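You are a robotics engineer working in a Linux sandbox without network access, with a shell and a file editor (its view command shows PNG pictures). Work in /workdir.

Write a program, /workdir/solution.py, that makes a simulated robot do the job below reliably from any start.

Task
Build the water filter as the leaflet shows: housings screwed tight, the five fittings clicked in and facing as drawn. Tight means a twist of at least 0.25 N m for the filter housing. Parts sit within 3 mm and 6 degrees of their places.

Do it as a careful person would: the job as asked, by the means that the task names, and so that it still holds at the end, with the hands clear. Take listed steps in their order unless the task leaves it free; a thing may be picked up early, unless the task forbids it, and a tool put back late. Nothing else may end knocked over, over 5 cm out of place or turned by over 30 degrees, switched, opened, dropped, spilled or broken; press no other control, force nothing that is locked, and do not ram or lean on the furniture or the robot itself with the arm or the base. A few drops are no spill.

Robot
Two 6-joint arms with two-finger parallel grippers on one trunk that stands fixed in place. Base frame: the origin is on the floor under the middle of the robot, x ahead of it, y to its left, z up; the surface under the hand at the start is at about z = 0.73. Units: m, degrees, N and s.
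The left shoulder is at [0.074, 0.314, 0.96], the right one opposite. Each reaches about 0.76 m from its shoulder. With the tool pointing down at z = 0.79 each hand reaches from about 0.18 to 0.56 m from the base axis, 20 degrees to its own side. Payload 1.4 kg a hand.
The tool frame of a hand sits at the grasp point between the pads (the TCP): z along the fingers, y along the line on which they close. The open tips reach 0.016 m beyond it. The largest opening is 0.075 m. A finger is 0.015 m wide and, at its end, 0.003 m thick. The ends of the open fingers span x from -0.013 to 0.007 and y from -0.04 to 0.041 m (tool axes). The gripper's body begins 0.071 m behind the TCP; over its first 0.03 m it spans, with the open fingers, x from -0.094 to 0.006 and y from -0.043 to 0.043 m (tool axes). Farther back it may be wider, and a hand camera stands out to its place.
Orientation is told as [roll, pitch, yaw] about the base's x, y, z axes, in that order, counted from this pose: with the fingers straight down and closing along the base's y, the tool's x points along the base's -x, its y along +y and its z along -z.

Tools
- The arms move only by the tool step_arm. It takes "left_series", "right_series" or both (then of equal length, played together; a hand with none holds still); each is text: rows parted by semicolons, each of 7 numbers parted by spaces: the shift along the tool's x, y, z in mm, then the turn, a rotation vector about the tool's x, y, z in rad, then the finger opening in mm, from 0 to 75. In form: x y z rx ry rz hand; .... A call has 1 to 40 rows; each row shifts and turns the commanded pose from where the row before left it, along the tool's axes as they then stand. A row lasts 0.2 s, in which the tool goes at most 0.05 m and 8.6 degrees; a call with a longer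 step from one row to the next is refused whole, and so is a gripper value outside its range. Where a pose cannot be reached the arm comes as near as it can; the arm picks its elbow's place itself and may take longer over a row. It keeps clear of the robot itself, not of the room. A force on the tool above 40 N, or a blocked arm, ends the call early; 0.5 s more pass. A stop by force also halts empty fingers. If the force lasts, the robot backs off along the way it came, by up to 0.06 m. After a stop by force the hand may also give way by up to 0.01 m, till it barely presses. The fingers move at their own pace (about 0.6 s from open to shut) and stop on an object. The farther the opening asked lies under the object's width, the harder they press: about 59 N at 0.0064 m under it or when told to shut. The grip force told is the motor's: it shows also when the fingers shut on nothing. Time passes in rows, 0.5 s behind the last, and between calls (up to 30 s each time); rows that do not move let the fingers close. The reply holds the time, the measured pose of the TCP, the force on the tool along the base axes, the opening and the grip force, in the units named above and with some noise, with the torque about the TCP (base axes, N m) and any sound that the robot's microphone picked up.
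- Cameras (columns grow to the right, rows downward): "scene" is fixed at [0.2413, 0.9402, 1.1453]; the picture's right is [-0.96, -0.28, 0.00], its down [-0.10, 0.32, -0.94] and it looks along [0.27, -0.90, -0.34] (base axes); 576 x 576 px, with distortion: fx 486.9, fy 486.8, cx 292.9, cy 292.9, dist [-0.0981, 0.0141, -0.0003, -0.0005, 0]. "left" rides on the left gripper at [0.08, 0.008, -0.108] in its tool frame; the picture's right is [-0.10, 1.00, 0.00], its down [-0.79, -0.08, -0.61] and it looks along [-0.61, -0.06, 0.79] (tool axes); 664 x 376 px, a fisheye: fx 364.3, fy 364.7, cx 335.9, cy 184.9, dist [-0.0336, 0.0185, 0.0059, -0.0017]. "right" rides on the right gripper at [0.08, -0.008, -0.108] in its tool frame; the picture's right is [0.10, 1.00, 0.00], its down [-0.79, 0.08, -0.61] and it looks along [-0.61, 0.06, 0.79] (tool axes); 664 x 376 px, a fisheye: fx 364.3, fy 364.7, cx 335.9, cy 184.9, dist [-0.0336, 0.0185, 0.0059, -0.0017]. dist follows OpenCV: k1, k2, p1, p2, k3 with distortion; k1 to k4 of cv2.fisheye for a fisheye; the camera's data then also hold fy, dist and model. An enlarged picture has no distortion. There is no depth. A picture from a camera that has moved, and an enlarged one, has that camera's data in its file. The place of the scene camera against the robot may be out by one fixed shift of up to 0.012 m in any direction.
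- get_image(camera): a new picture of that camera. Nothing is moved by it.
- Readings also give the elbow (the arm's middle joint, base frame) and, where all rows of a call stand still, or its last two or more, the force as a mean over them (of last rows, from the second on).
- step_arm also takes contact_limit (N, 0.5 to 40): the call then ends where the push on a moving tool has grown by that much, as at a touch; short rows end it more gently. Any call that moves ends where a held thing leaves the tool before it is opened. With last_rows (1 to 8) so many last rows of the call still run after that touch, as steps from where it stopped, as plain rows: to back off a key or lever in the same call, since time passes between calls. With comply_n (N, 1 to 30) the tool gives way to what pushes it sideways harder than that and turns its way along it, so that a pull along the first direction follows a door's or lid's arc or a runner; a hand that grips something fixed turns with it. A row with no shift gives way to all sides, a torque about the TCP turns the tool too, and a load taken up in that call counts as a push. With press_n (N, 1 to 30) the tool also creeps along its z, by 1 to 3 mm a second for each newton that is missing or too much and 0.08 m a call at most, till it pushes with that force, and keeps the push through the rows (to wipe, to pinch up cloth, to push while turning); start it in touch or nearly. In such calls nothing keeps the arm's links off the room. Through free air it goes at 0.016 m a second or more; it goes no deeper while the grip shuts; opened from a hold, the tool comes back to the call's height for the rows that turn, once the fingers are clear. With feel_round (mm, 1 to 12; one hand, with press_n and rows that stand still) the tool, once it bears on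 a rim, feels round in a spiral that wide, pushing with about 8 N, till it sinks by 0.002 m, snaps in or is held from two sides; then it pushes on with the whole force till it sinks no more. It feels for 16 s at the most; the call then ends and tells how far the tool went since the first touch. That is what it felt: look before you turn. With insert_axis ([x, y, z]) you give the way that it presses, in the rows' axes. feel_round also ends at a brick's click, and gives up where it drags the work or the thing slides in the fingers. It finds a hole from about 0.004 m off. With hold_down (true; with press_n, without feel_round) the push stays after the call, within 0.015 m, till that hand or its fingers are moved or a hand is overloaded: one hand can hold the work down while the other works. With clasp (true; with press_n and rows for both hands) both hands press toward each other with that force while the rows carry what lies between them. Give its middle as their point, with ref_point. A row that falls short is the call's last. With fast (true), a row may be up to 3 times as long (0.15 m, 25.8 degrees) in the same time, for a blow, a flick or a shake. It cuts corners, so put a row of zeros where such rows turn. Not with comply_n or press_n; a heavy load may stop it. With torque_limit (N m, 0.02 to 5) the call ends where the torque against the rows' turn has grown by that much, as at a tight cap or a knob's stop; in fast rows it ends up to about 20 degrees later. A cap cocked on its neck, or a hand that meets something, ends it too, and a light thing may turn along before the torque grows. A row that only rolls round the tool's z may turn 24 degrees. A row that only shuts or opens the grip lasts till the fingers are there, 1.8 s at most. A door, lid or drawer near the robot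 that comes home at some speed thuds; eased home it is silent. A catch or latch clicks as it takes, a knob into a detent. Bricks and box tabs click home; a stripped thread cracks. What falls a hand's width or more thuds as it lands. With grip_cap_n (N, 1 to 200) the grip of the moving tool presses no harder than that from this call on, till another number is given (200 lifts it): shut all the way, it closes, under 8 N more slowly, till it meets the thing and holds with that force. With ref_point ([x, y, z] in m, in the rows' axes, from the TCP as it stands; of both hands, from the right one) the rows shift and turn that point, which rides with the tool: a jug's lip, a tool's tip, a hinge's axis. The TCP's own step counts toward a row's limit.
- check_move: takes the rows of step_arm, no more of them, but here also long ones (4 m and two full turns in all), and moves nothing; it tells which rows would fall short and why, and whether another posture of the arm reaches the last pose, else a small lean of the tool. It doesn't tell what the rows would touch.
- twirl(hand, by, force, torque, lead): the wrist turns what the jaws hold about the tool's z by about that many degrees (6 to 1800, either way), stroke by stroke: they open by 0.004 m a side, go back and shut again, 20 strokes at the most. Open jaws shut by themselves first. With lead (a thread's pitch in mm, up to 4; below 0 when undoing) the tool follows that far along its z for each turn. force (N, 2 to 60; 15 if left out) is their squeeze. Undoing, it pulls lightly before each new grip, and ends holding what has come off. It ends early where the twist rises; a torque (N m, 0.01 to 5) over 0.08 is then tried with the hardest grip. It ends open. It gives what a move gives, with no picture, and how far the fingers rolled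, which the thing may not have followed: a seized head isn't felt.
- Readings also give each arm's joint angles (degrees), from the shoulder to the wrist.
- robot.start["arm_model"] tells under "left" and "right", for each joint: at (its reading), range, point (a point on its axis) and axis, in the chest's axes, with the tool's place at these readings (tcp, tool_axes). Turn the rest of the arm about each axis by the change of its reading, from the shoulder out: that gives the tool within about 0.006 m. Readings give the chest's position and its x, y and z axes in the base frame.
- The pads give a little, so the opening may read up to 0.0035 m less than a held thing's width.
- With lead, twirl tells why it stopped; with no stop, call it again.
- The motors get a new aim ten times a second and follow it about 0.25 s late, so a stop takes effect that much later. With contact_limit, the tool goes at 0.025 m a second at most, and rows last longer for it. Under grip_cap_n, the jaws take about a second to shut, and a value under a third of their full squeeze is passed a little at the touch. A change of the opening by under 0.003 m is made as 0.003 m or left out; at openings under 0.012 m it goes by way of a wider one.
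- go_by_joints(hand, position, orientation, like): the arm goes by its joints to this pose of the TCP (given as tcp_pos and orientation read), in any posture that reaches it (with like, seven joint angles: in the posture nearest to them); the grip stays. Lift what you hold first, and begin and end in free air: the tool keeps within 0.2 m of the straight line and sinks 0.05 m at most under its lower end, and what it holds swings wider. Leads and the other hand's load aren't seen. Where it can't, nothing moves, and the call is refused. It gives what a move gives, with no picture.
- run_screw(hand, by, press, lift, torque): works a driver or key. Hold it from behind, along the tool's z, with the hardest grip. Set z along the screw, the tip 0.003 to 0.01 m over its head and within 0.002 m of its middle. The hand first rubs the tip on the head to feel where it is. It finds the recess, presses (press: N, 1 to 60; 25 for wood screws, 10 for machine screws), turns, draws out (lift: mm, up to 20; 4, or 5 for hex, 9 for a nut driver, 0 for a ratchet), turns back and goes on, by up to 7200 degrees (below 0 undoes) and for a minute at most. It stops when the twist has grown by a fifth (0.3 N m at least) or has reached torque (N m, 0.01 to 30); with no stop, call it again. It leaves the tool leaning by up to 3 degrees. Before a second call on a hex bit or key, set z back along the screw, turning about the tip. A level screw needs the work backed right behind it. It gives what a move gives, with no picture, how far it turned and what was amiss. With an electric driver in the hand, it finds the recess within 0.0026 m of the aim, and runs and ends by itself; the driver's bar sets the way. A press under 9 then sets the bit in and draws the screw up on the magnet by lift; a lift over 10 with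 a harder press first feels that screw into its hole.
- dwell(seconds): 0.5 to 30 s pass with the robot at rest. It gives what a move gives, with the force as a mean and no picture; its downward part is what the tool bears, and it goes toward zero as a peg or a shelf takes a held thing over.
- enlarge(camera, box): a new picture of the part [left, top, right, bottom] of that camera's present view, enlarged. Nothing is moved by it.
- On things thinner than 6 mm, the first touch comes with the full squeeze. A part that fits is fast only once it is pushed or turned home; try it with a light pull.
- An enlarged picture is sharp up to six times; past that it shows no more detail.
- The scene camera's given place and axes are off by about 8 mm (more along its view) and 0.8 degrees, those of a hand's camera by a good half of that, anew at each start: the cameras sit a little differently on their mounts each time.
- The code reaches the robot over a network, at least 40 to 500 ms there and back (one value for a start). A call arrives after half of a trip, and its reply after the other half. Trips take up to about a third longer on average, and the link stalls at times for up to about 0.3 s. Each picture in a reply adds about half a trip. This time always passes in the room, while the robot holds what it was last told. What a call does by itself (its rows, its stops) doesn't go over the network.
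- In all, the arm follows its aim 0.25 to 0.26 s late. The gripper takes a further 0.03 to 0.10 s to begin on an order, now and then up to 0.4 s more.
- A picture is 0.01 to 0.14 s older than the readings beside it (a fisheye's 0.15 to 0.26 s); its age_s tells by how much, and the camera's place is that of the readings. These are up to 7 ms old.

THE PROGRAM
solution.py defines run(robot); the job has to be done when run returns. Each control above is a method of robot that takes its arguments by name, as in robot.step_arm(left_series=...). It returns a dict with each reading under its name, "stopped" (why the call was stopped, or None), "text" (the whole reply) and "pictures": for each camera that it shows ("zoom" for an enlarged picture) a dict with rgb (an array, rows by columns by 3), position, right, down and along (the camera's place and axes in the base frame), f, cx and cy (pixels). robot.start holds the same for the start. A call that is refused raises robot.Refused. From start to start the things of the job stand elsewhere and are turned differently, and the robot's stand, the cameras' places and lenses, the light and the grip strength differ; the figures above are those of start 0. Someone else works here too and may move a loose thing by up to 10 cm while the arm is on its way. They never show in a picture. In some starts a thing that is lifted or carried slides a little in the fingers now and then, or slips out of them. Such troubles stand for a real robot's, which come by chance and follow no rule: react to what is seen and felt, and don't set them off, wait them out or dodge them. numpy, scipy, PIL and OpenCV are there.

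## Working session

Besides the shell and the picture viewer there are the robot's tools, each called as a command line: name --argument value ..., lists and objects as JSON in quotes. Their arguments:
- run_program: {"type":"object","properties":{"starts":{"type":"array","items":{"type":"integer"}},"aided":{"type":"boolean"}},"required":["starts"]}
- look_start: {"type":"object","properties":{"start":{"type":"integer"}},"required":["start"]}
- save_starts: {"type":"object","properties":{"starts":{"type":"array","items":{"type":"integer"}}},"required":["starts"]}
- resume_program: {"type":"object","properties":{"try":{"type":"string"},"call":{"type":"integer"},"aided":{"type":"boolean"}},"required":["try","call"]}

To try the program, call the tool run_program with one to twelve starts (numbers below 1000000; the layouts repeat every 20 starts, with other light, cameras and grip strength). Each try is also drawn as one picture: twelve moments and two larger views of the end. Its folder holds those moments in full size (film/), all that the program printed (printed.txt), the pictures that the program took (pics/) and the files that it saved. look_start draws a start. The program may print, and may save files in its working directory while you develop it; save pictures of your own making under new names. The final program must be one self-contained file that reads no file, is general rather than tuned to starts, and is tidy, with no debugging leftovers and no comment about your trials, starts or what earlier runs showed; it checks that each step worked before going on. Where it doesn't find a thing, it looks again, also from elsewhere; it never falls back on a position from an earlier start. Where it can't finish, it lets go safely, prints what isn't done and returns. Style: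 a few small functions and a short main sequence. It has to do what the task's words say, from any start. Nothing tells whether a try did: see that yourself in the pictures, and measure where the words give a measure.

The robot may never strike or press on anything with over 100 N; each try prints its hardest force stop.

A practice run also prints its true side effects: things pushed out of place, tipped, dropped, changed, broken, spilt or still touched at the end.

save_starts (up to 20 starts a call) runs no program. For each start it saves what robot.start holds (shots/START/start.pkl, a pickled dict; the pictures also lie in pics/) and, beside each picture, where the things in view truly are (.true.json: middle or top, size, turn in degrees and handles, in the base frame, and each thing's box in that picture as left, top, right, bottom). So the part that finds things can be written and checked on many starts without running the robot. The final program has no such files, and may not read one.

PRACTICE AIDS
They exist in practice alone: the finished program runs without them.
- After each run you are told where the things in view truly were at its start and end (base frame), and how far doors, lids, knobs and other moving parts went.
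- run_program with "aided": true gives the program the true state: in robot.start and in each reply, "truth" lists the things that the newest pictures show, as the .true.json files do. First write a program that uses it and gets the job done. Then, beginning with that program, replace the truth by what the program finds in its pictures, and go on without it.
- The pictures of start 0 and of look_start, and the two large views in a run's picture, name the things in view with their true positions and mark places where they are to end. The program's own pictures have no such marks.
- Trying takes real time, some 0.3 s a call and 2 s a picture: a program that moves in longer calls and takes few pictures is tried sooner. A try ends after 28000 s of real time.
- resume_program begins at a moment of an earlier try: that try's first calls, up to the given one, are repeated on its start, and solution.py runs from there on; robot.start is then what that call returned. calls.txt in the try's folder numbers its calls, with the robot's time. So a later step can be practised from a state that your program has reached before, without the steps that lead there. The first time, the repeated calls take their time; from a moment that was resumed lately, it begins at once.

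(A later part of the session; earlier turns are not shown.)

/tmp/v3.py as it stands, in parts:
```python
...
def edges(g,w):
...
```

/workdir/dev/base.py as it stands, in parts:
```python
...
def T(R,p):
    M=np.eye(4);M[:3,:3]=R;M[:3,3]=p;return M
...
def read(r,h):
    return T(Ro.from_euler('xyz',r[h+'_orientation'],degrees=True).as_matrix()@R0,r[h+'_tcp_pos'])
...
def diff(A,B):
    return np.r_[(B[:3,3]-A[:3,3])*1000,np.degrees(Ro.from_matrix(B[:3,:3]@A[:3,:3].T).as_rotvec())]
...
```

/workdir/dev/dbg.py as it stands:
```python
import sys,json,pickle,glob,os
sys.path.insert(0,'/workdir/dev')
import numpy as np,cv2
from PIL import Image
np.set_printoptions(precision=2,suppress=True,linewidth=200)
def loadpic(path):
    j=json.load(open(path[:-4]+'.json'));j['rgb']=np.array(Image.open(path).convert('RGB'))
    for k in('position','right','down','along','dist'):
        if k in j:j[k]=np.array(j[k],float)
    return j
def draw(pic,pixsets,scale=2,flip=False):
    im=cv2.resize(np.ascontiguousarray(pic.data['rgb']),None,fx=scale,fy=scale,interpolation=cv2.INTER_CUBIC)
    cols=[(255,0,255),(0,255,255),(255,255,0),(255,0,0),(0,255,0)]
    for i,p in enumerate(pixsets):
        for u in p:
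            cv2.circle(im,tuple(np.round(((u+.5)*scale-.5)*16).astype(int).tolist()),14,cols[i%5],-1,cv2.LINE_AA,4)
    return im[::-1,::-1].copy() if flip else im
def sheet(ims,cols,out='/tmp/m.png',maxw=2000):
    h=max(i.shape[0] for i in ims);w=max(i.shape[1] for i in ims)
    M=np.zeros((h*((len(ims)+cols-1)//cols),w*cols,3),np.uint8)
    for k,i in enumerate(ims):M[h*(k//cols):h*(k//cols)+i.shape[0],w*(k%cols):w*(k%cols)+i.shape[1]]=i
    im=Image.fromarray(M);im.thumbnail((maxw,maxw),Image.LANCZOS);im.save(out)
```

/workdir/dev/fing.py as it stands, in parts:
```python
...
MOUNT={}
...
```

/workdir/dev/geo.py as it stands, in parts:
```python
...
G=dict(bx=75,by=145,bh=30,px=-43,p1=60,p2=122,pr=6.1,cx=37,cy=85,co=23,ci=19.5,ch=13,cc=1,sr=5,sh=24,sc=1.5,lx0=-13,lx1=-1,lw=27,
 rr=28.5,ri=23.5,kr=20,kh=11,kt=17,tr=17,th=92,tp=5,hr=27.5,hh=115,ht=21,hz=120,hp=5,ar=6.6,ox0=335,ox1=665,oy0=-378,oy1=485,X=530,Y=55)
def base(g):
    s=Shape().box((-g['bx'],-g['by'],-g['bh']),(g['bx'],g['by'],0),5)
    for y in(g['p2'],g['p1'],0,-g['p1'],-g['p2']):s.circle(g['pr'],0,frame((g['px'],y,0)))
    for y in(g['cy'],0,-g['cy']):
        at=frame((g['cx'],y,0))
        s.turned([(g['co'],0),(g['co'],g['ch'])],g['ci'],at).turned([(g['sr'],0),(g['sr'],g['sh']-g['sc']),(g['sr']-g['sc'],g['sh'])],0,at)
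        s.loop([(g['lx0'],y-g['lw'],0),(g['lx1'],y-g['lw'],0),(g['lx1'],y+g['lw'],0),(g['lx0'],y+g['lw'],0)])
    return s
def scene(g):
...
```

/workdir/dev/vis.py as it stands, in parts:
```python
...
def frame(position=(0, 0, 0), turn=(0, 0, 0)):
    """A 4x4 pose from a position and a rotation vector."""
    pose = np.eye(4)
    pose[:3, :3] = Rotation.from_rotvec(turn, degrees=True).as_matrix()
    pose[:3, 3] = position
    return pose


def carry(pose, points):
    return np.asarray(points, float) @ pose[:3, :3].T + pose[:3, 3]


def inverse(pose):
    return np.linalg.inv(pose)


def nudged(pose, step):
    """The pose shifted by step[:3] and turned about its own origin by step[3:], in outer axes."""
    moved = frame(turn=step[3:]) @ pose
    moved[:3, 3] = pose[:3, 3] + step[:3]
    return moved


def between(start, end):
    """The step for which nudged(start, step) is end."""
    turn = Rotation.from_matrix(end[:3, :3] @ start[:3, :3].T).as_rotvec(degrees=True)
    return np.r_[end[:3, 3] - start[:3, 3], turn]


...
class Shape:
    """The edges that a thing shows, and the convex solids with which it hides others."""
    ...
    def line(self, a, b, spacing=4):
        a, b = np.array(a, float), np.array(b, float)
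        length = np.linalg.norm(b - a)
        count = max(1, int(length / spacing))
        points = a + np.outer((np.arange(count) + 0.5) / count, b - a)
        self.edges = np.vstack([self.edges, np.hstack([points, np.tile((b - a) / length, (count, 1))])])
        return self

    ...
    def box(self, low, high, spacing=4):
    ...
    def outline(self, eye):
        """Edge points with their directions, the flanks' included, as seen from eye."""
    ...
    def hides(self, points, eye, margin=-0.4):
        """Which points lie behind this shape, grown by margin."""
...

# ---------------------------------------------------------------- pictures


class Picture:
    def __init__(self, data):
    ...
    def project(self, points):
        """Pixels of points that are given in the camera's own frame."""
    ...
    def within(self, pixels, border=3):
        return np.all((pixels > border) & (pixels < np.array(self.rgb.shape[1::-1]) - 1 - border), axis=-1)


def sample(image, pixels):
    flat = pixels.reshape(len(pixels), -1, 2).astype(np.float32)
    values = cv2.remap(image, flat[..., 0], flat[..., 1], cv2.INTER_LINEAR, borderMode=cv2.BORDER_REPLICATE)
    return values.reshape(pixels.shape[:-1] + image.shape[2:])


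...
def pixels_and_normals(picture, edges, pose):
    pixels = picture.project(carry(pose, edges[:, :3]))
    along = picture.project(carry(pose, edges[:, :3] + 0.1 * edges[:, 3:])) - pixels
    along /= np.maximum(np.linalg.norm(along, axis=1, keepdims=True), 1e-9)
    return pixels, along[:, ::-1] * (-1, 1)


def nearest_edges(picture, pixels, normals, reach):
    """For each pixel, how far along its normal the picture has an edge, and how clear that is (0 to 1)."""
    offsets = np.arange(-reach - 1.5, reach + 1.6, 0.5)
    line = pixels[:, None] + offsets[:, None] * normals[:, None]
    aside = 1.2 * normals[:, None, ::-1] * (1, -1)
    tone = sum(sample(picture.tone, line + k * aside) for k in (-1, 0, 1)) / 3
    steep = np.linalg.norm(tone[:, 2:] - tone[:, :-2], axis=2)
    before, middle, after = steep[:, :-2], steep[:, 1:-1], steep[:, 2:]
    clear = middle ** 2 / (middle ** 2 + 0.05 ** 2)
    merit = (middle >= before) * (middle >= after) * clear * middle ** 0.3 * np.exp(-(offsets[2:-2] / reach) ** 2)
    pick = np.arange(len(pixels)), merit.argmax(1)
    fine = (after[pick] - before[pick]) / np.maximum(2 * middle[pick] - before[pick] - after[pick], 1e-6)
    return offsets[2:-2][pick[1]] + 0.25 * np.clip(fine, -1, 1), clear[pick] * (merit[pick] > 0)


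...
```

View /tmp/m.png

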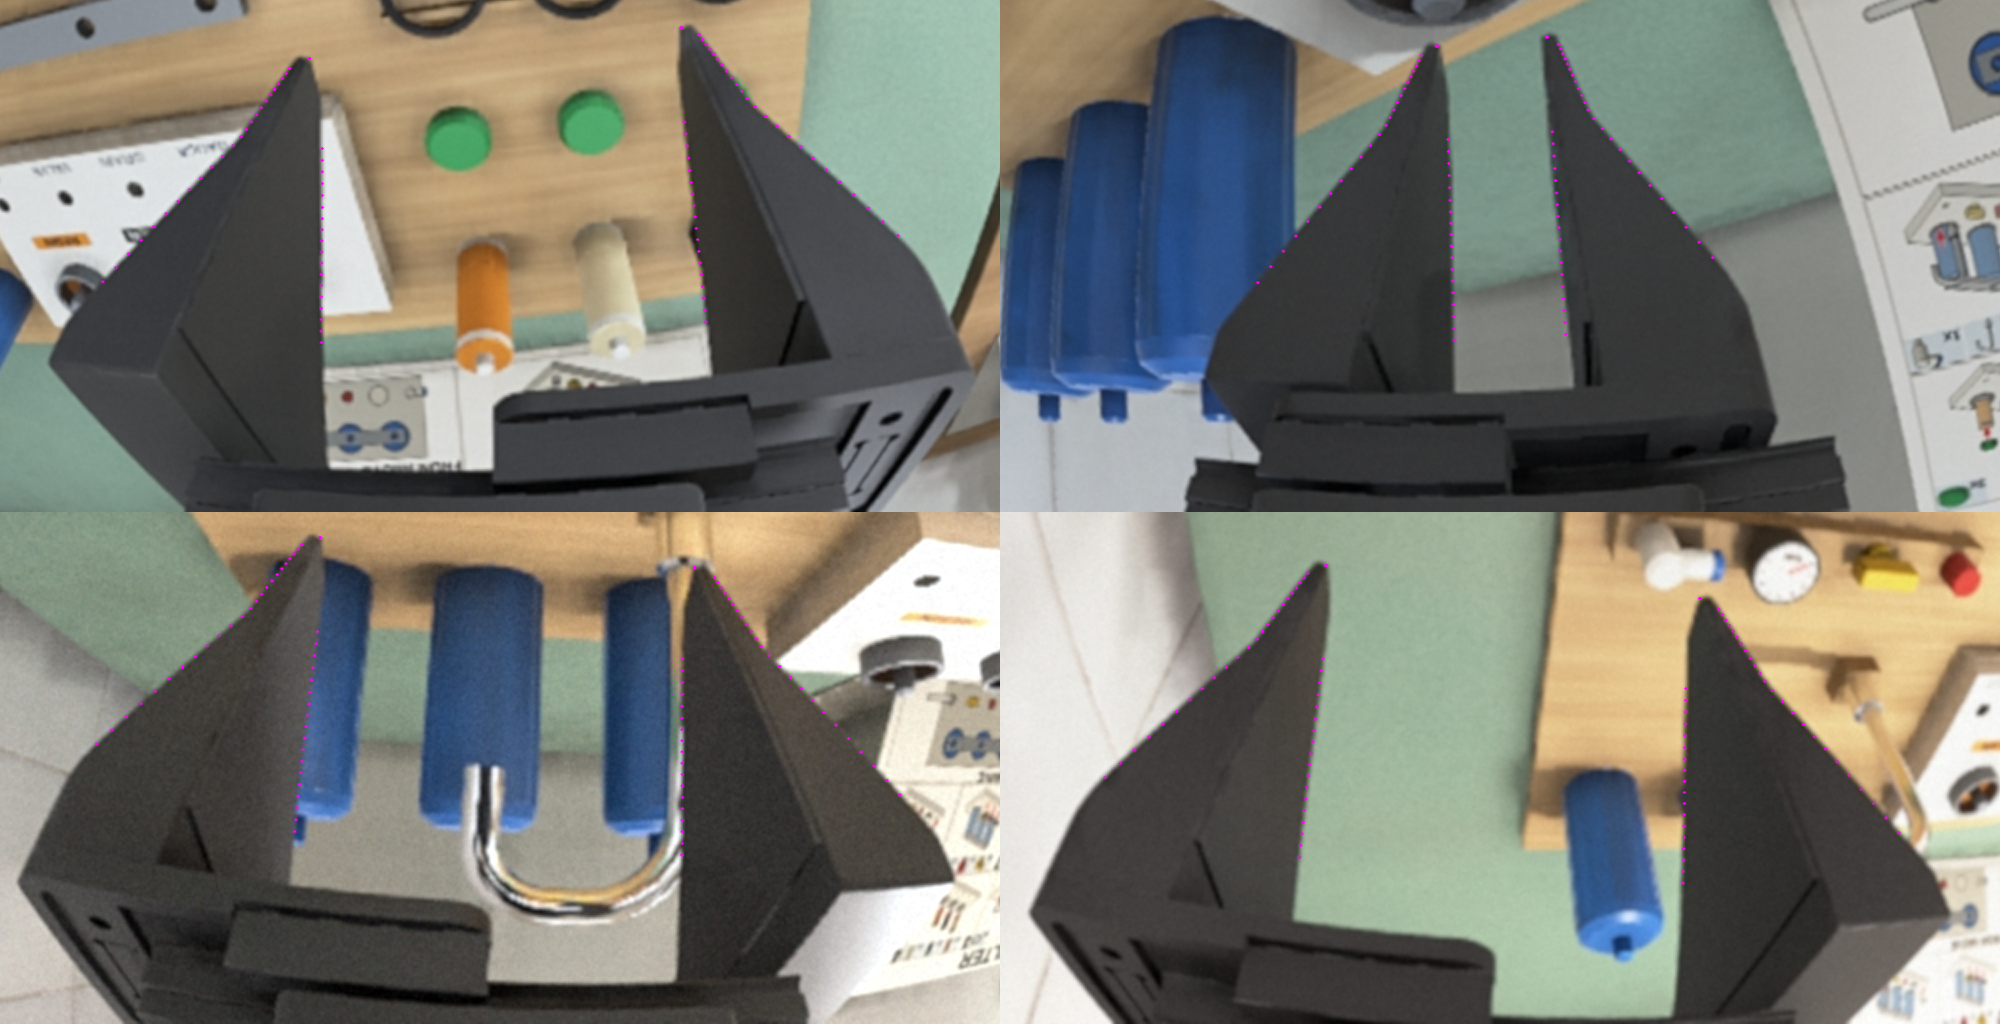

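```bash
cd /workdir && cat >> dev/vis.py <<'E'


# ---------------------------------------------------------------- the gripper

FINGER_BACK = [(5.9, 3.14, 12.4), (6.0, 5.06, 1.4), (6.0, 7.37, -11.6), (6.8, 13.94, -29.6), (6.8, 21.5, -47.6)]
FINGER_FRONT = [(-12.7, 0.77, 10.4), (-22.1, 0.77, -1.6), (-29.6, 0.77, -13.6), (-37.1, 0.77, -25.6)]


def hull(corners):
    from scipy.spatial import ConvexHull
    return np.unique(ConvexHull(corners).equations.round(6), axis=0) * (1, 1, 1, -1), None


def gripper(width):
    shape = Shape().box((-94, -43, -140), (6, 43, -62))
    shape.edges = shape.edges[:0]
    for side in (1, -1):
        def placed(points):
            return (np.array(points) + (0, width / 2, 0)) * (1, side, 1)
        for curve in (FINGER_BACK, FINGER_FRONT)[:1 + (width > 30)]:
            for a, b in zip(placed(curve), placed(curve)[1:]):
                shape.line(a, b, 2.5)
        shape.line(*placed([(3.8, 0.5, 18.2), (3.8, 2, 18.2)]), 0.5)
        shape.solids.append(hull(placed([(6, 0, 16), (-9, 0, 16), (6, 3, 16), (-9, 3, 16),
                                         (6, 0, -12), (-29, 0, -12), (6, 7.5, -12), (-29, 5, -12)])))
        shape.solids.append(hull(placed([(6, 0, -12), (-29, 0, -12), (6, 7.5, -12), (-29, 5, -12),
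                                         (6, 0, -66), (-66, 0, -66), (6, 28, -66), (-66, 20, -66)])))
    return shape
E
cat > dev/cal2.py <<'E'
from dbg import *
from geo import *
from fing import MOUNT
V=pickle.load(open('/tmp/cal1.pkl','rb'));X=pickle.load(open('/tmp/mounts.pkl','rb'))
keys=list(G);g=np.array([G[k] for k in keys],float);g0=g.copy();n=len(g)
for v in V:
    v['p']=Picture(v['e']['pic']);v['mount']=nudged(MOUNT[v['h']],X[(v['run'],v['h'])]-np.array([-.8,0,1.6,0,0,0]))
    v['grip']=gripper(v['e']['r'][v['h']+'_width']*1000)
def alledges(sc,eye):
    o=[]
    for s,p in sc:
        e=s.outline(carry(inverse(p),eye));o.append(np.c_[carry(p,e[:,:3]),e[:,3:]@p[:3,:3].T])
    return np.vstack(o)
for it,reach in enumerate((4,3,3,2,2)):
    sc=scene(dict(zip(keys,g+1e-3)));scs=[scene(dict(zip(keys,g+1e-3+d))) for d in 1e-4*np.eye(n)]
    N=np.eye(n)/3**2;b=-(g-g0)/9;back=[];res=[]
    use=V[it%2::2] if it<4 else V
    for v in use:
        p=v['p'];P=v['pose'];eye=P[:3,3];W=inverse(P);E=alledges(sc,eye)
        k=p.within(p.project(carry(W,E[:,:3])));idx=np.where(k)[0]
        for s,q in sc+[(v['grip'],P@inverse(v['mount']))]:
            idx=idx[~s.hides(carry(inverse(q),E[idx,:3]),carry(inverse(q),eye),1.5 if s is v['grip'] else -.4)]
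        px,nr=pixels_and_normals(p,E[idx],W);J=[]
        for s2 in scs:
            E2=alledges(s2,eye);J.append(((p.project(carry(W,E2[idx,:3]))-px)*nr).sum(1)/1e-4 if len(E2)==len(E) else 0*px[:,0])
        for d in .01*np.eye(6):J.append(((p.project(carry(inverse(nudged(P,d)),E[idx,:3]))-px)*nr).sum(1)/.01)
        J=np.array(J).T;m,c=nearest_edges(p,px,nr,reach);wt=c/(1+(2.5*m/reach)**2);A=J.T@(J*wt[:,None])+np.diag([0]*n+[.01]*6);r=J.T@(wt*m);res+=list(m[c>.5])
        Ci=np.linalg.inv(A[n:,n:]);N+=A[:n,:n]-A[:n,n:]@Ci@A[n:,:n];b+=r[:n]-A[:n,n:]@Ci@r[n:];back.append((v,Ci,r[n:],A[n:,:n]))
    dg=np.linalg.solve(N,b);g=g+dg
    for v,Ci,r,A in back:v['pose']=nudged(v['pose'],Ci@(r-A@dg));v['C']=Ci
    print(np.median(np.abs(res)),flush=True)
print({k:round(float(x),2) for k,x in zip(keys,g)})
for v in V:v.pop('p');v.pop('grip')
pickle.dump(V,open('/tmp/cal2.pkl','wb'));pickle.dump(dict(zip(keys,g)),open('/tmp/G.pkl','wb'))
E
time python3 dev/cal2.py
```

```text
0.7477224469184875
0.5914397463202477
0.5072762169875205
0.4844281440600753
0.42779191583395004
{'bx': 77.5, 'by': 145.43, 'bh': 26.56, 'px': -45.27, 'p1': 59.96, 'p2': 121.94, 'pr': 5.49, 'cx': 35.1, 'cy': 85.25, 'co': 22.77, 'ci': 18.47, 'ch': 12.7, 'cc': 1.0, 'sr': 5.74, 'sh': 21.96, 'sc': 0.18, 'lx0': -14.68, 'lx1': -3.62, 'lw': 26.56, 'rr': 28.47, 'ri': 24.07, 'kr': 19.3, 'kh': 9.84, 'kt': 16.97, 'tr': 16.52, 'th': 91.38, 'tp': 5.1, 'hr': 26.52, 'hh': 114.0, 'ht': 19.73, 'hz': 118.21, 'hp': 5.2, 'ar': 6.06, 'ox0': 335.45, 'ox1': 663.1, 'oy0': -373.9, 'oy1': 483.96, 'X': 532.45, 'Y': 55.1}
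real	1m17.783s
user	1m44.966s
sys	0m2.174s
```

```bash
cd /workdir && python3 - <<'E'
import re
s=open('dev/vis.py').read()
s=s.replace("""    tone = sum(sample(picture.tone, line + k * aside) for k in (-1, 0, 1)) / 3
    steep = np.linalg.norm(tone[:, 2:] - tone[:, :-2], axis=2)
""","""    light = sum(sample(picture.rgb, line + k * aside) for k in (-1, 0, 1)) / 3
    light = 255 * (light / 255) ** GAMMA
    steep = np.linalg.norm((light[:, 2:] - light[:, :-2]) / (light.mean(1, keepdims=True) + 25), axis=2)
""")
s=s.replace("# ---------------------------------------------------------------- pictures\n","# ---------------------------------------------------------------- pictures\nimport os\nGAMMA=float(os.environ.get('GAM',1))\n")
open('dev/vis.py','w').write(s)
s=open('dev/geo.py').read()
s=s.replace("def base(g)","G.update({'bx': 77.5, 'by': 145.43, 'bh': 30, 'px': -45.27, 'cx': 35.1, 'X':532.5,'lx0':-14.7,'lx1':-3.6,'ox1':663,'oy0':-374,'sr':6,'ci':19,'kh':10,'hh':114,'ht':20,'hz':119})\ndef base(g)")
open('dev/geo.py','w').write(s)
E
cp /tmp/cal2.pkl /tmp/cal1.pkl; export OMP_NUM_THREADS=1 OPENBLAS_NUM_THREADS=1; (GAM=2.2 python3 dev/cal2.py | tail -2) & (sleep 5; GAM=1 python3 dev/cal2.py | tail -2 | sed 's/^/g1 /'); wait
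```

```text
0.28168342262506485
{'bx': 77.26, 'by': 144.92, 'bh': 26.35, 'px': -45.37, 'p1': 59.98, 'p2': 121.99, 'pr': 6.31, 'cx': 34.55, 'cy': 85.04, 'co': 22.91, 'ci': 19.47, 'ch': 13.72, 'cc': 1.0, 'sr': 5.35, 'sh': 23.76, 'sc': 1.35, 'lx0': -15.46, 'lx1': -3.05, 'lw': 27.32, 'rr': 29.05, 'ri': 23.55, 'kr': 20.05, 'kh': 10.81, 'kt': 16.93, 'tr': 17.09, 'th': 91.49, 'tp': 4.9, 'hr': 27.11, 'hh': 114.48, 'ht': 20.0, 'hz': 118.42, 'hp': 5.87, 'ar': 6.98, 'ox0': 336.01, 'ox1': 663.01, 'oy0': -373.21, 'oy1': 483.43, 'X': 532.53, 'Y': 55.0}
g1 0.32137225568294525
g1 {'bx': 77.37, 'by': 145.19, 'bh': 26.53, 'px': -45.29, 'p1': 59.97, 'p2': 121.96, 'pr': 5.88, 'cx': 34.87, 'cy': 85.15, 'co': 22.82, 'ci': 18.82, 'ch': 13.08, 'cc': 1.0, 'sr': 5.56, 'sh': 22.06, 'sc': -0.0, 'lx0': -15.02, 'lx1': -3.33, 'lw': 26.92, 'rr': 28.69, 'ri': 23.96, 'kr': 19.64, 'kh': 10.23, 'kt': 16.98, 'tr': 16.8, 'th': 91.34, 'tp': 4.98, 'hr': 26.8, 'hh': 114.09, 'ht': 19.85, 'hz': 118.17, 'hp': 5.46, 'ar': 6.49, 'ox0': 335.72, 'ox1': 662.95, 'oy0': -373.37, 'oy1': 483.66, 'X': 532.46, 'Y': 55.05}
```

```bash
cd /workdir && sed -i "s/^import os$//; s/^GAMMA=float.*/GAMMA = 1.8/" dev/vis.py && cat >> dev/vis.py <<'E'


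# ---------------------------------------------------------------- the arms' build

UPRIGHT = np.diag([-1.0, 1, -1])


def chain(joints, side):
    """The TCP's pose at these six joint angles, with each joint's axis and a point on it."""
    links = [((60, 300 * side, 960), (0, 0, -side)), ((20, 0, 0), (0, 1, 0)), ((0, 0, 264), (0, 1, 0)),
             ((-60, 0, 245), (0, 1, 0)), ((0, 0, 73.5), (-side, 0, 0)), ((0, 0, 0), (0, 0, -side))]
    pose, axes, points = np.eye(4), [], []
    for (offset, axis), angle in zip(links, joints - np.array([0, 0, 0, 0, 90, 0])):
        pose = pose @ frame(offset, np.multiply(axis, angle))
        axes.append(pose[:3, :3] @ axis)
        points.append(pose[:3, 3])
    return pose @ frame((44.1, 0, 166.8)), np.array(axes), np.array(points)


def jacobian(joints, side):
    pose, axes, points = chain(joints, side)
    return pose, np.vstack([np.radians(np.cross(axes, pose[:3, 3] - points)).T, axes.T])


def solve_joints(goal, side, joints):
    for _ in range(30):
        pose, slopes = jacobian(joints, side)
        step = np.linalg.solve(slopes.T @ slopes + 1e-4 * np.eye(6), slopes.T @ between(pose, goal))
        joints = joints + step / max(1, np.abs(step).max() / 15)
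        if np.abs(step).max() < 1e-3:
            break
    return joints
E
cat > /tmp/k2.py <<'E'
import sys;sys.path.insert(0,'/workdir/dev')
from dbg import *
from vis import *
from scipy.optimize import least_squares
V=pickle.load(open('/tmp/cal2.pkl','rb'))
for run in('005_start0','006_start1','006_start4'):
  for h in('left','right'):
    s=1 if h=='left' else -1
    U=[v for v in V if v['run']==run and v['h']==h and np.sqrt(np.diag(v['C']))[:3].max()<.6]
    rel=np.array([between(np.eye(4),inverse(v['tcp'])@v['told'])[:3] for v in U]);
    for v in U:
        v['q']=solve_joints(v['tcp'],s,np.delete(v['e']['r'][h+'_joint angles'],2))
        v['dq']=solve_joints(v['pose']@inverse(v['mount']),s,v['q'])-v['q']
        c=v['e']['cmd'].copy();c[:3,3]*=1000;v['ec']=solve_joints(c,s,v['q'])-v['q']
    print(run,h,len(U),'rel',rel.mean(0),rel.std(0),'dq',np.mean([v['dq'] for v in U],0),np.std([v['dq'] for v in U],0))
    if run=='006_start1' and h=='left':
        for v in U:print(v['k'],v['q'].round(0),v['dq'],v['ec'])
    def f(x,mode):
        o=[]
        for v in U:
            P,ax,pt=chain(v['q'],s);dq=x[:6].copy()
            com=carry(P,(-44,0,-110));lever=np.cross(ax,com-pt)[:,2]/300
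            if mode>0:dq+=x[12:18]*lever
            if mode>1:dq+=x[18:24]*np.clip(v['ec']/[.3,.85,.65,.45,.35,.4],-1,1)
            M=chain(v['q']+dq,s)[0]@frame(x[6:9],x[9:12])
            if mode>2:M=nudged(np.eye(4),x[24:30])@M
            o+=list(between(M,v['pose']@inverse(v['mount']))*[1,1,1,4,4,4])
        return np.r_[o,x*.1]
    for mode in range(4):
        r=least_squares(f,np.zeros(30),args=(mode,),loss='soft_l1');e=r.fun[:-30].reshape(-1,6)/[1,1,1,4,4,4]
        print('  ',mode,np.median(np.abs(e),0)*1.48,r.x[:18] if mode==1 else r.x[18:24] if mode==2 else '')
E
python3 /tmp/k2.py
```

```text
005_start0 left 13 rel [  80.25    7.84 -107.06] [0.25 0.3  0.29] dq [ 1.05 -0.95  1.47 -1.51  2.54  0.44] [0.18 0.24 0.57 0.34 0.2  0.12]
   0 [0.57 1.34 0.55 0.15 0.14 0.2 ] 
   1 [0.79 1.31 0.52 0.15 0.09 0.2 ] [ 0.61 -0.43  1.05 -1.5   2.15  0.76  2.27 -1.95 -2.88 -0.25 -0.07  0.71  0.   -0.22  0.68 -1.35  0.35 -0.03]
   2 [0.45 0.29 0.21 0.14 0.07 0.11] [-0.2  -0.06 -0.01 -0.07 -0.05 -0.05]
   3 [0.26 0.06 0.18 0.07 0.05 0.09] 
005_start0 right 8 rel [  80.57   -8.46 -107.84] [0.62 0.31 0.15] dq [-0.75  3.29 -4.39  4.94  0.09  2.47] [0.39 0.81 1.79 1.29 0.2  0.4 ]
   0 [1.04 3.61 1.04 0.13 0.14 0.15] 
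   1 [0.83 3.   1.17 0.18 0.12 0.17] [ -0.4    0.58  -3.71   4.52  -0.3    1.33 -11.81  -0.28   2.34   0.3   -0.88   1.53  -0.    -0.45  -2.89   1.31  -2.28   0.  ]
   2 [1.04 0.99 0.78 0.18 0.1  0.16] [-0.34 -0.12 -0.15  0.08 -0.16 -0.09]
   3 [0.66 0.26 0.42 0.08 0.13 0.05] 
006_start1 left 29 rel [  80.06    7.89 -107.01] [0.2  0.2  0.17] dq [-0.74  3.4  -5.12  4.99 -0.83 -1.78] [0.4  0.64 1.51 0.98 0.25 0.33]
0 [ 0.  9. 90. 81. 90.  0.] [-0.29  3.13 -3.78  3.65 -0.95 -1.48] [-0.37  0.22 -0.14 -0.29 -0.1  -0.47]
1 [13. 41. 55. 83. 90. 13.] [-0.75  4.04 -6.57  5.39 -0.68 -1.59] [-0.06  0.61 -0.44  0.58  0.14  0.14]
2 [26. 37. 74. 65. 90. 35.] [-0.87  2.67 -3.71  4.15 -0.37 -1.82] [ 0.02 -0.86  0.37 -0.38  0.4   0.27]
3 [29. 46. 62. 53. 92.  5.] [-1.1   3.18 -4.82  5.   -0.81 -1.95] [ 0.09  0.56 -0.15 -0.93 -0.27 -0.59]
4 [26. 59. 48. 48. 91.  1.] [-0.73  4.17 -7.    6.22 -0.9  -1.93] [-0.21  1.42 -1.64  0.41 -0.52 -0.46]
5 [26. 59. 48. 47. 91.  1.] [-0.75  4.14 -6.96  6.21 -0.93 -1.94] [-0.21  1.34 -0.79 -0.06 -0.53 -0.46]
6 [26. 59. 48. 47. 91.  1.] [-0.72  4.31 -7.3   6.41 -0.85 -1.86] [-0.19  1.33 -1.82  1.08 -0.47 -0.34]
7 [27. 56. 57. 44. 91.  1.] [-1.03  3.58 -5.55  5.39 -0.89 -1.98] [ 0.15 -0.84 -0.11 -0.25 -0.17  0.22]
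8 [26. 59. 47. 48. 91.  1.] [-0.69  4.26 -7.23  6.36 -0.91 -1.9 ] [-0.28  1.   -0.17  0.56 -0.44 -0.25]
9 [27. 63. 41. 50. 91.  2.] [-1.04  4.72 -8.11  6.73 -0.96 -1.97] [ 0.33  0.84 -0.67  0.44  0.12  0.31]
10 [26. 62. 46. 49. 91.  1.] [-0.68  4.27 -7.    6.25 -0.92 -1.91] [-0.32 -1.33  0.28 -0.66 -0.4  -0.3 ]
11 [33. 62. 47. 37. 91.  2.] [-0.96  3.92 -6.29  5.93 -1.06 -2.06] [ 0.24 -0.13  0.34 -0.58  0.72  0.43]
12 [24. 49. 63. 43. 90. 39.] [-0.6   3.32 -4.93  5.   -0.57 -1.92] [-0.35 -0.93  0.15  0.64 -0.58  0.22]
13 [ 30.  50.  61.  45.  92. -35.] [-1.17  3.61 -5.56  5.68 -1.27 -1.98] [ 0.14 -1.22  0.71 -0.61  0.28 -0.17]
14 [18. 56. 55. 48. 91.  2.] [-0.56  3.96 -6.67  6.02 -0.86 -1.75] [-0.21  1.04 -0.73  0.57 -0.61  0.09]
15 [23. 52. 66. 53. 94. 22.] [-0.96  3.08 -4.8   4.9  -0.68 -1.88] [ 0.21 -1.43  1.81 -0.38  0.26  0.21]
16 [ 33.  42.  87.  26. 105.  29.] [-1.22  2.45 -3.17  3.81 -1.05 -2.34] [ 0.09 -1.26  1.11 -0.99  0.48  0.21]
17 [ 31.  28. 107.  26.  98.  21.] [-1.05  2.32 -2.76  3.56 -0.73 -2.22] [-0.1  -0.88  0.73 -0.02 -0.44 -0.49]
18 [ 9. 22. 87. 62. 92. 79.] [-0.1   2.96 -3.74  4.04 -0.2  -1.28] [-0.38 -0.59 -0.34  0.14 -0.66  0.05]
19 [ 20.  29.  76.  67.  93. -40.] [-1.07  3.38 -4.63  4.75 -1.19 -1.91] [ 0.02 -1.09  0.87 -0.7   0.05 -0.62]
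20 [  0.  16. 132.   8.  91.  -0.] [-0.18  2.57 -3.02  3.47 -1.   -1.34] [-0.38 -0.15  0.54 -0.89 -0.59  0.02]
21 [  0.  33. 105.  16.  91.   0.] [-0.12  2.47 -3.62  4.22 -0.85 -1.22] [-0.28  0.55 -0.31  0.06 -0.53 -0.07]
22 [  0.  13. 118.   5.  91.   0.] [-0.26  2.74 -2.9   3.43 -0.95 -1.24] [-0.43 -0.9   0.68 -0.89 -0.56 -0.17]
23 [ 0. 39. 71. 45. 90.  0.] [-0.02  3.26 -4.92  4.88 -0.84 -1.16] [-0.21  0.6  -0.41  0.21 -0.29 -0.19]
24 [-7. 27. 79. 74. 90. -7.] [ 0.1   3.3  -4.54  4.19 -1.04 -1.02] [-0.13 -0.79  0.31  0.16  0.16 -0.53]
25 [ 17.  15. 107.  35.  71. -38.] [-1.13  2.74 -3.14  4.12 -1.01 -1.89] [-0.01 -0.26  0.92 -0.81 -0.62 -0.83]
41 [31. 48. 54. 77. 90. 31.] [-1.04  3.27 -5.14  4.8  -0.34 -1.93] [ 0.15  0.6  -0.42  0.29  0.19  0.15]
43 [31. 48. 54. 77. 90. 31.] [-1.03  3.32 -5.2   4.81 -0.33 -1.92] [ 0.14  0.62 -0.47  0.31  0.19  0.14]
45 [ 37.  48.  57.  76.  90. -42.] [-1.37  3.56 -5.36  5.32 -0.79 -2.15] [ 0.15 -1.09  0.56 -0.39  0.12 -0.35]
   0 [1.   3.31 1.33 0.18 0.19 0.19] 
   1 [1.24 3.71 1.1  0.19 0.17 0.21] [-0.76  3.1  -3.93  3.94 -0.59 -1.01 -4.1   0.3  -0.41  0.29 -0.27  0.78  0.    0.44 -0.95 -1.33 -1.71 -0.05]
   2 [1.45 2.2  0.82 0.23 0.18 0.09] [-0.31 -0.    0.18 -0.01  0.   -0.06]
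   3 [0.3  0.41 0.2  0.06 0.08 0.06] 
006_start1 right 14 rel [  80.19   -7.46 -108.06] [0.62 0.43 0.27] dq [ 1.08 -2.67  3.48 -3.18  1.66  1.65] [0.3  1.6  3.33 2.07 0.21 0.27]
   0 [1.07 1.76 2.52 0.28 0.14 0.18] 
   1 [0.67 1.36 1.89 0.22 0.19 0.09] [ 0.94 -3.07  2.07 -2.96  1.47  0.89  2.9   0.35 -0.18  0.14  0.32  0.62 -0.   -0.82  0.03 -1.91  5.48 -0.  ]
   2 [1.   0.8  1.15 0.19 0.17 0.13] [-0.24  0.06 -0.29 -0.26 -0.05  0.04]
   3 [0.62 0.5  1.17 0.11 0.08 0.08] 
006_start4 left 24 rel [  80.14    7.71 -106.9 ] [0.23 0.18 0.21] dq [ 0.65  6.1  -9.77  8.65  3.37 -0.92] [0.65 1.64 3.88 2.4  0.21 0.62]
   0 [1.47 4.77 1.78 0.13 0.21 0.19] 
   1 [1.73 4.24 1.41 0.15 0.2  0.19] [ 0.4   4.   -5.73  5.28  3.48 -0.24 -6.22 -0.94  1.75  0.17  0.43  0.95 -0.    0.75 -2.08 -1.36  1.95 -0.  ]
   2 [2.01 2.99 1.07 0.18 0.15 0.13] [-0.34 -0.07  0.08 -0.04 -0.09 -0.01]
   3 [1.12 0.74 0.48 0.06 0.07 0.1 ] 
006_start4 right 18 rel [  79.62   -8.39 -107.45] [0.45 0.17 0.27] dq [ 0.74 -3.75  5.27 -4.91  0.32  0.8 ] [0.43 1.53 3.37 1.94 0.47 0.32]
   0 [1.92 3.2  4.31 0.43 0.25 0.19] 
   1 [1.77 1.93 1.81 0.26 0.27 0.19] [ 0.54 -4.82  4.19 -3.71 -0.02  0.51  2.99  0.54  0.01  0.24 -0.26  0.1   0.   -1.71  1.47 -2.06  3.5  -0.04]
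   2 [0.97 1.93 1.23 0.23 0.27 0.18] [-0.23 -0.15 -0.27 -0.07 -0.06  0.01]
   3 [0.39 0.31 0.58 0.07 0.06 0.08] 
```

```bash
cd /workdir && cat > /tmp/k3.py <<'E'
import sys;sys.path.insert(0,'/workdir/dev')
from dbg import *
from vis import *
from scipy.optimize import least_squares
V=pickle.load(open('/tmp/cal2.pkl','rb'))
def chain2(joints,side,dl):
    links = [((60, 300 * side, 960), (0, 0, -side)), ((20, 0, 0), (0, 1, 0)), ((0, 0, 264), (0, 1, 0)),
             ((-60, 0, 245), (0, 1, 0)), ((0, 0, 73.5), (-side, 0, 0)), ((0, 0, 0), (0, 0, -side))]
    pose=np.eye(4)
    for i,((offset, axis), angle) in enumerate(zip(links, joints - np.array([0, 0, 0, 0, 90, 0]))):
        pose = pose @ frame(offset+dl[i], np.multiply(axis, angle))
    return pose @ frame((44.1, 0, 166.8))
modes={'q+base':'qb','+tool':'qbt','+toolrot':'qbtr','+lash':'qbtrl','+sag':'qbtrls','+baserot':'qbtrlsB','+len':'qbtrlsL','+gain':'qbtrlsg'}
for run in('005_start0','006_start1','006_start4'):
  for h in('left','right'):
    s=1 if h=='left' else -1
    U=[v for v in V if v['run']==run and v['h']==h and np.sqrt(np.diag(v['C']))[:3].max()<.6]
    if len(U)<13:continue
    for v in U:
        v['q']=solve_joints(v['tcp'],s,np.delete(v['e']['r'][h+'_joint angles'],2))
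        c=v['e']['cmd'].copy();c[:3,3]*=1000;v['ec']=solve_joints(c,s,v['q'])-v['q']
        P,ax,pt=chain(v['q'],s);v['lever']=np.cross(ax,carry(P,(-44,0,-110))-pt)[:,2]/300;v['T']=v['pose']@inverse(v['mount'])
    print(run,h,len(U))
    sz=dict(q=6,b=3,t=3,r=3,l=6,s=6,B=3,L=4,g=6)
    for name,m in modes.items():
        def un(x):
            d={k:np.zeros(n) for k,n in sz.items()};i=0
            for k in m:d[k]=x[i:i+sz[k]];i+=sz[k]
            return d
        def f(x):
            d=un(x);o=[];dl=np.zeros((6,3));dl[0]=d['b'];dl[2,2]=d['L'][0];dl[3,2]=d['L'][1];dl[3,0]=d['L'][2];dl[4,2]=d['L'][3]
            for v in U:
                q=v['q']+d['q']+d['s']*v['lever']+d['l']*np.clip(v['ec']/[.3,.85,.65,.45,.35,.4],-1,1)+d['g']*(v['q']-[15,45,65,45,90,0])/50
                M=frame((60,300*s,960),d['B'])@frame((-60,-300*s,-960))@chain2(q,s,dl)@frame(d['t'],d['r'])
                o+=list(between(M,v['T'])*[1,1,1,4,4,4])
            return np.r_[o,x*.05]
        r=least_squares(f,np.zeros(sum(sz[k] for k in m)),loss='soft_l1',max_nfev=15);e=r.fun[:6*len(U)].reshape(-1,6)/[1,1,1,4,4,4];d=un(r.x)
        print('  ',name.ljust(9),np.sqrt((e**2).mean(0)),' '.join(k+str(d[k]) for k in (m if name=='+sag' else m[-1] if len(m)>5 else '')))
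E
time python3 /tmp/k3.py
```

```text
005_start0 left 13
   q+base    [0.83 1.13 0.54 0.15 0.14 0.17] 
   +tool     [0.44 0.91 0.41 0.16 0.13 0.17] 
   +toolrot  [0.43 0.93 0.41 0.14 0.13 0.17] 
   +lash     [0.26 0.26 0.23 0.1  0.13 0.1 ] 
   +sag      [0.27 0.23 0.17 0.08 0.09 0.1 ] q[ 0.52 -0.05  0.43 -1.1   2.27 -0.12] b[-1.47 -3.84  1.09] t[ 0.37  0.32 -2.03] r[-0.06 -0.49 -0.13] l[-0.18 -0.05 -0.01 -0.01 -0.05 -0.04] s[ 0.   -0.12  0.26 -1.58 -1.11 -0.07]
   +baserot  [0.27 0.2  0.2  0.06 0.08 0.08] B[-0.14 -0.41 -0.29]
   +len      [0.27 0.23 0.17 0.08 0.09 0.1 ] L[-0.28  0.2   0.28 -1.14]
   +gain     [0.22 0.23 0.16 0.08 0.09 0.06] g[-0.01  0.28 -0.04 -0.08 -0.02 -0.42]
006_start1 left 29
   q+base    [0.87 1.62 0.81 0.19 0.27 0.16] 
   +tool     [0.71 1.38 0.77 0.19 0.26 0.16] 
   +toolrot  [0.67 1.19 0.78 0.15 0.18 0.16] 
   +lash     [0.48 0.78 0.45 0.14 0.18 0.09] 
   +sag      [0.47 0.67 0.44 0.12 0.08 0.09] q[-0.07 -0.19 -0.34  3.76 -0.52 -0.63] b[12.89  1.61 -4.12] t[-0.11  0.22 -1.93] r[ 0.2  -0.51  0.47] l[-0.22 -0.09 -0.02 -0.03 -0.05 -0.07] s[ 0.   -0.51  0.47 -1.53 -2.51 -0.06]
   +baserot  [0.42 0.58 0.22 0.05 0.07 0.08] B[ 0.11 -0.69  0.05]
   +len      [0.43 0.53 0.42 0.12 0.08 0.09] L[-1.52 -1.02 -0.57 -1.58]
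   +gain     [0.41 0.53 0.34 0.12 0.07 0.11] g[-0.18  0.6  -0.08  0.2  -0.53 -0.03]
006_start1 right 14
   q+base    [1.53 1.32 1.3  0.22 0.35 0.16] 
   +tool     [1.56 1.07 1.27 0.21 0.36 0.16] 
   +toolrot  [1.51 1.01 1.3  0.19 0.35 0.15] 
   +lash     [0.97 0.62 1.21 0.14 0.26 0.12] 
   +sag      [0.9  0.57 1.24 0.14 0.2  0.12] q[ 0.31 -0.46  0.63 -3.13  1.36  0.62] b[-7.32  2.3   4.31] t[2.12 0.34 0.08] r[-0.06 -0.05  0.36] l[-0.17  0.08 -0.29 -0.16 -0.09  0.08] s[ 0.    0.05 -0.23 -2.09 -0.11 -0.01]
   +baserot  [0.8  0.57 1.27 0.12 0.2  0.1 ] B[ 0.04 -0.85  0.2 ]
   +len      [0.78 0.52 1.29 0.14 0.18 0.12] L[ 2.23 -0.55  0.78 -0.1 ]
   +gain     [1.07 0.56 0.81 0.13 0.22 0.09] g[ 0.41 -1.29 -0.13 -0.07 -0.42  0.04]
006_start4 left 24
   q+base    [1.48 2.1  0.77 0.16 0.26 0.15] 
   +tool     [1.05 1.77 0.9  0.16 0.25 0.15] 
   +toolrot  [1.06 1.68 0.93 0.16 0.23 0.15] 
   +lash     [0.94 1.28 0.57 0.1  0.2  0.09] 
   +sag      [0.89 1.13 0.49 0.13 0.11 0.09] q[ 0.93 -0.49 -0.24  6.    3.57 -0.35] b[ 18.77  -3.72 -12.58] t[ 0.01  0.08 -4.67] r[ 0.19 -0.27  0.28] l[-0.26 -0.08  0.02 -0.06 -0.09 -0.03] s[-0.   -0.55  1.26 -2.6   1.44  0.01]
   +baserot  [0.87 0.98 0.4  0.08 0.11 0.1 ] B[ 0.22 -0.62 -0.26]
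   +len      [0.66 0.5  0.35 0.1  0.1  0.07] L[-3.76 -2.08 -0.7  -4.86]
   +gain     [0.72 0.62 0.36 0.11 0.1  0.13] g[-0.36 -0.1  -0.46 -0.23 -0.26  0.03]
006_start4 right 18
   q+base    [1.65 1.45 1.84 0.37 0.22 0.19] 
   +tool     [1.7  1.3  1.78 0.37 0.22 0.19] 
   +toolrot  [1.69 1.23 1.75 0.35 0.22 0.19] 
   +lash     [1.38 0.96 1.68 0.31 0.21 0.14] 
   +sag      [1.3  0.92 1.72 0.29 0.17 0.13] q[ 0.1  -1.04  0.92 -3.74  0.08  0.09] b[-12.3   -0.13   0.11] t[ 0.14  0.03 -2.19] r[-0.07 -0.1   0.06] l[-0.21 -0.12 -0.09  0.09 -0.18  0.03] s[ 0.   -0.5   0.33 -0.98  2.67 -0.08]
   +baserot  [1.31 0.9  1.57 0.28 0.14 0.06] B[-0.03 -1.32  0.04]
   +len      [1.23 0.86 1.65 0.29 0.19 0.14] L[-0.49  1.94  0.61  3.43]
   +gain     [1.2  0.85 1.72 0.29 0.18 0.13] g[ 0.25 -0.35 -0.08 -0.42  0.22  0.01]
real	1m8.052s
user	1m8.099s
sys	0m0.115s
```

```bash
cd /workdir
cat > /tmp/k4.py <<'E'
import sys;sys.path.insert(0,'/workdir/dev')
from dbg import *
from vis import *
def tcp_of(r,h):
    t=np.eye(4);t[:3,:3]=Rotation.from_euler('xyz',r[h+'_orientation'],degrees=True).as_matrix()@np.diag([-1,1,-1]);t[:3,3]=np.array(r[h+'_tcp_pos'])*1000;return t
for run in('005_start0','006_start1','006_start4'):
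  L=[e for e in pickle.load(open(f'runs/{run}/log.pkl','rb'))['log'] if 'r' in e]
  for h in('left','right'):
    s=1 if h=='left' else -1;A=[];B=[];dd=[]
    for e in L:
        if e['h']!=h:continue
        r=e['r'];q0=np.delete(r[h+'_joint angles'],2);q=solve_joints(tcp_of(r,h),s,q0);c=e['cmd'].copy();c[:3,3]*=1000;qc=solve_joints(c,s,q)
        P,ax,pt=chain(q,s);F=np.array(r.get(h+'_mean force',r[h+'_ft_force']));tau=np.cross(ax,P[:3,3]-pt)@F/1000+ax@r[h+'_moment']
        A.append(np.radians(q-qc));B.append(tau);dd.append(q-q0)
    A=np.array(A);B=np.array(B)
    print(run,h,np.array([np.polyfit(A[:,j],B[:,j],1)[0] for j in range(6)]),np.array([np.corrcoef(A[:,j],B[:,j])[0,1] for j in range(6)]),np.degrees(A.std(0)),np.mean(dd,0))
print([k for k in e['r']]);print(np.diff([e['r']['clock'] for e in L[:8]]))
E
python3 /tmp/k4.py; head -12 runs/006_start1/calls.txt;head -12 runs/006_start4/calls.txt
```

```text
005_start0 left [ 35.85 -37.14 133.05 -84.14  -1.31   6.38] [ 0.51 -0.5   0.83 -0.48 -0.06  0.51] [0.23 0.62 0.58 0.39 0.26 0.29] [-0.    0.03 -0.05  0.03 -0.   -0.02]
005_start0 right [ 54.88   1.15  42.28 -18.48   8.52   4.5 ] [ 0.92  0.02  0.61 -0.24  0.78  0.69] [0.68 1.43 1.69 1.16 1.07 0.94] [ 0.01  0.06 -0.09  0.03  0.01  0.01]
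006_start1 left [ 16.7  -45.81 107.94 -90.29   0.86   1.99] [ 0.37 -0.84  0.77 -0.56  0.09  0.12] [0.22 0.92 0.77 0.56 0.39 0.33] [ 0.    0.   -0.02  0.    0.01 -0.01]
006_start1 right [32.32  6.47 -3.4  10.95 -2.19  2.45] [ 0.88  0.17 -0.08  0.33 -0.25  0.48] [0.35 0.85 1.51 1.49 0.59 0.69] [ 0.    0.08 -0.12  0.05  0.    0.  ]
006_start4 left [ 27.27 -57.84 101.28 -52.43   3.47  -0.19] [ 0.57 -0.81  0.65 -0.39  0.26 -0.01] [0.2  0.8  0.74 0.71 0.29 0.35] [-0.01  0.03 -0.08  0.04  0.01 -0.  ]
006_start4 right [29.14  6.27 -3.68  9.79 -4.59  2.69] [ 0.86  0.41 -0.26  0.55 -0.47  0.51] [0.34 2.22 4.4  2.62 0.42 0.72] [ 0.    0.06 -0.13  0.1   0.    0.  ]
['stopped', 'text', 'clock', 'left_tcp_pos', 'left_orientation', 'left_ft_force', 'left_mean force', 'left_moment', 'left_width', 'left_finger_force', 'left_joint angles', 'left_elbow', 'right_tcp_pos', 'right_orientation', 'right_ft_force', 'right_mean force', 'right_moment', 'right_width', 'right_finger_force', 'right_joint angles', 'right_elbow', "right joints allow a turn about the tool's z of", 'chest position', 'chest axes', 'pictures']
[2.8 2.3 2.9 2.1 1.7 1.7 1.7]
1 1.9 s step_arm
2 2.2 s get_image
3 5.2 s step_arm
4 5.5 s get_image
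5 8.0 s step_arm
6 8.3 s get_image
7 11.6 s step_arm
8 11.9 s get_image
9 14.3 s step_arm
10 14.7 s get_image
11 16.6 s step_arm
12 17.0 s get_image
1 3.0 s step_arm
2 3.1 s get_image
3 5.8 s step_arm
4 5.8 s get_image
5 8.1 s step_arm
6 8.2 s get_image
7 11.0 s step_arm
8 11.1 s get_image
9 13.1 s step_arm
10 13.2 s get_image
11 14.8 s step_arm
12 14.9 s get_image
```

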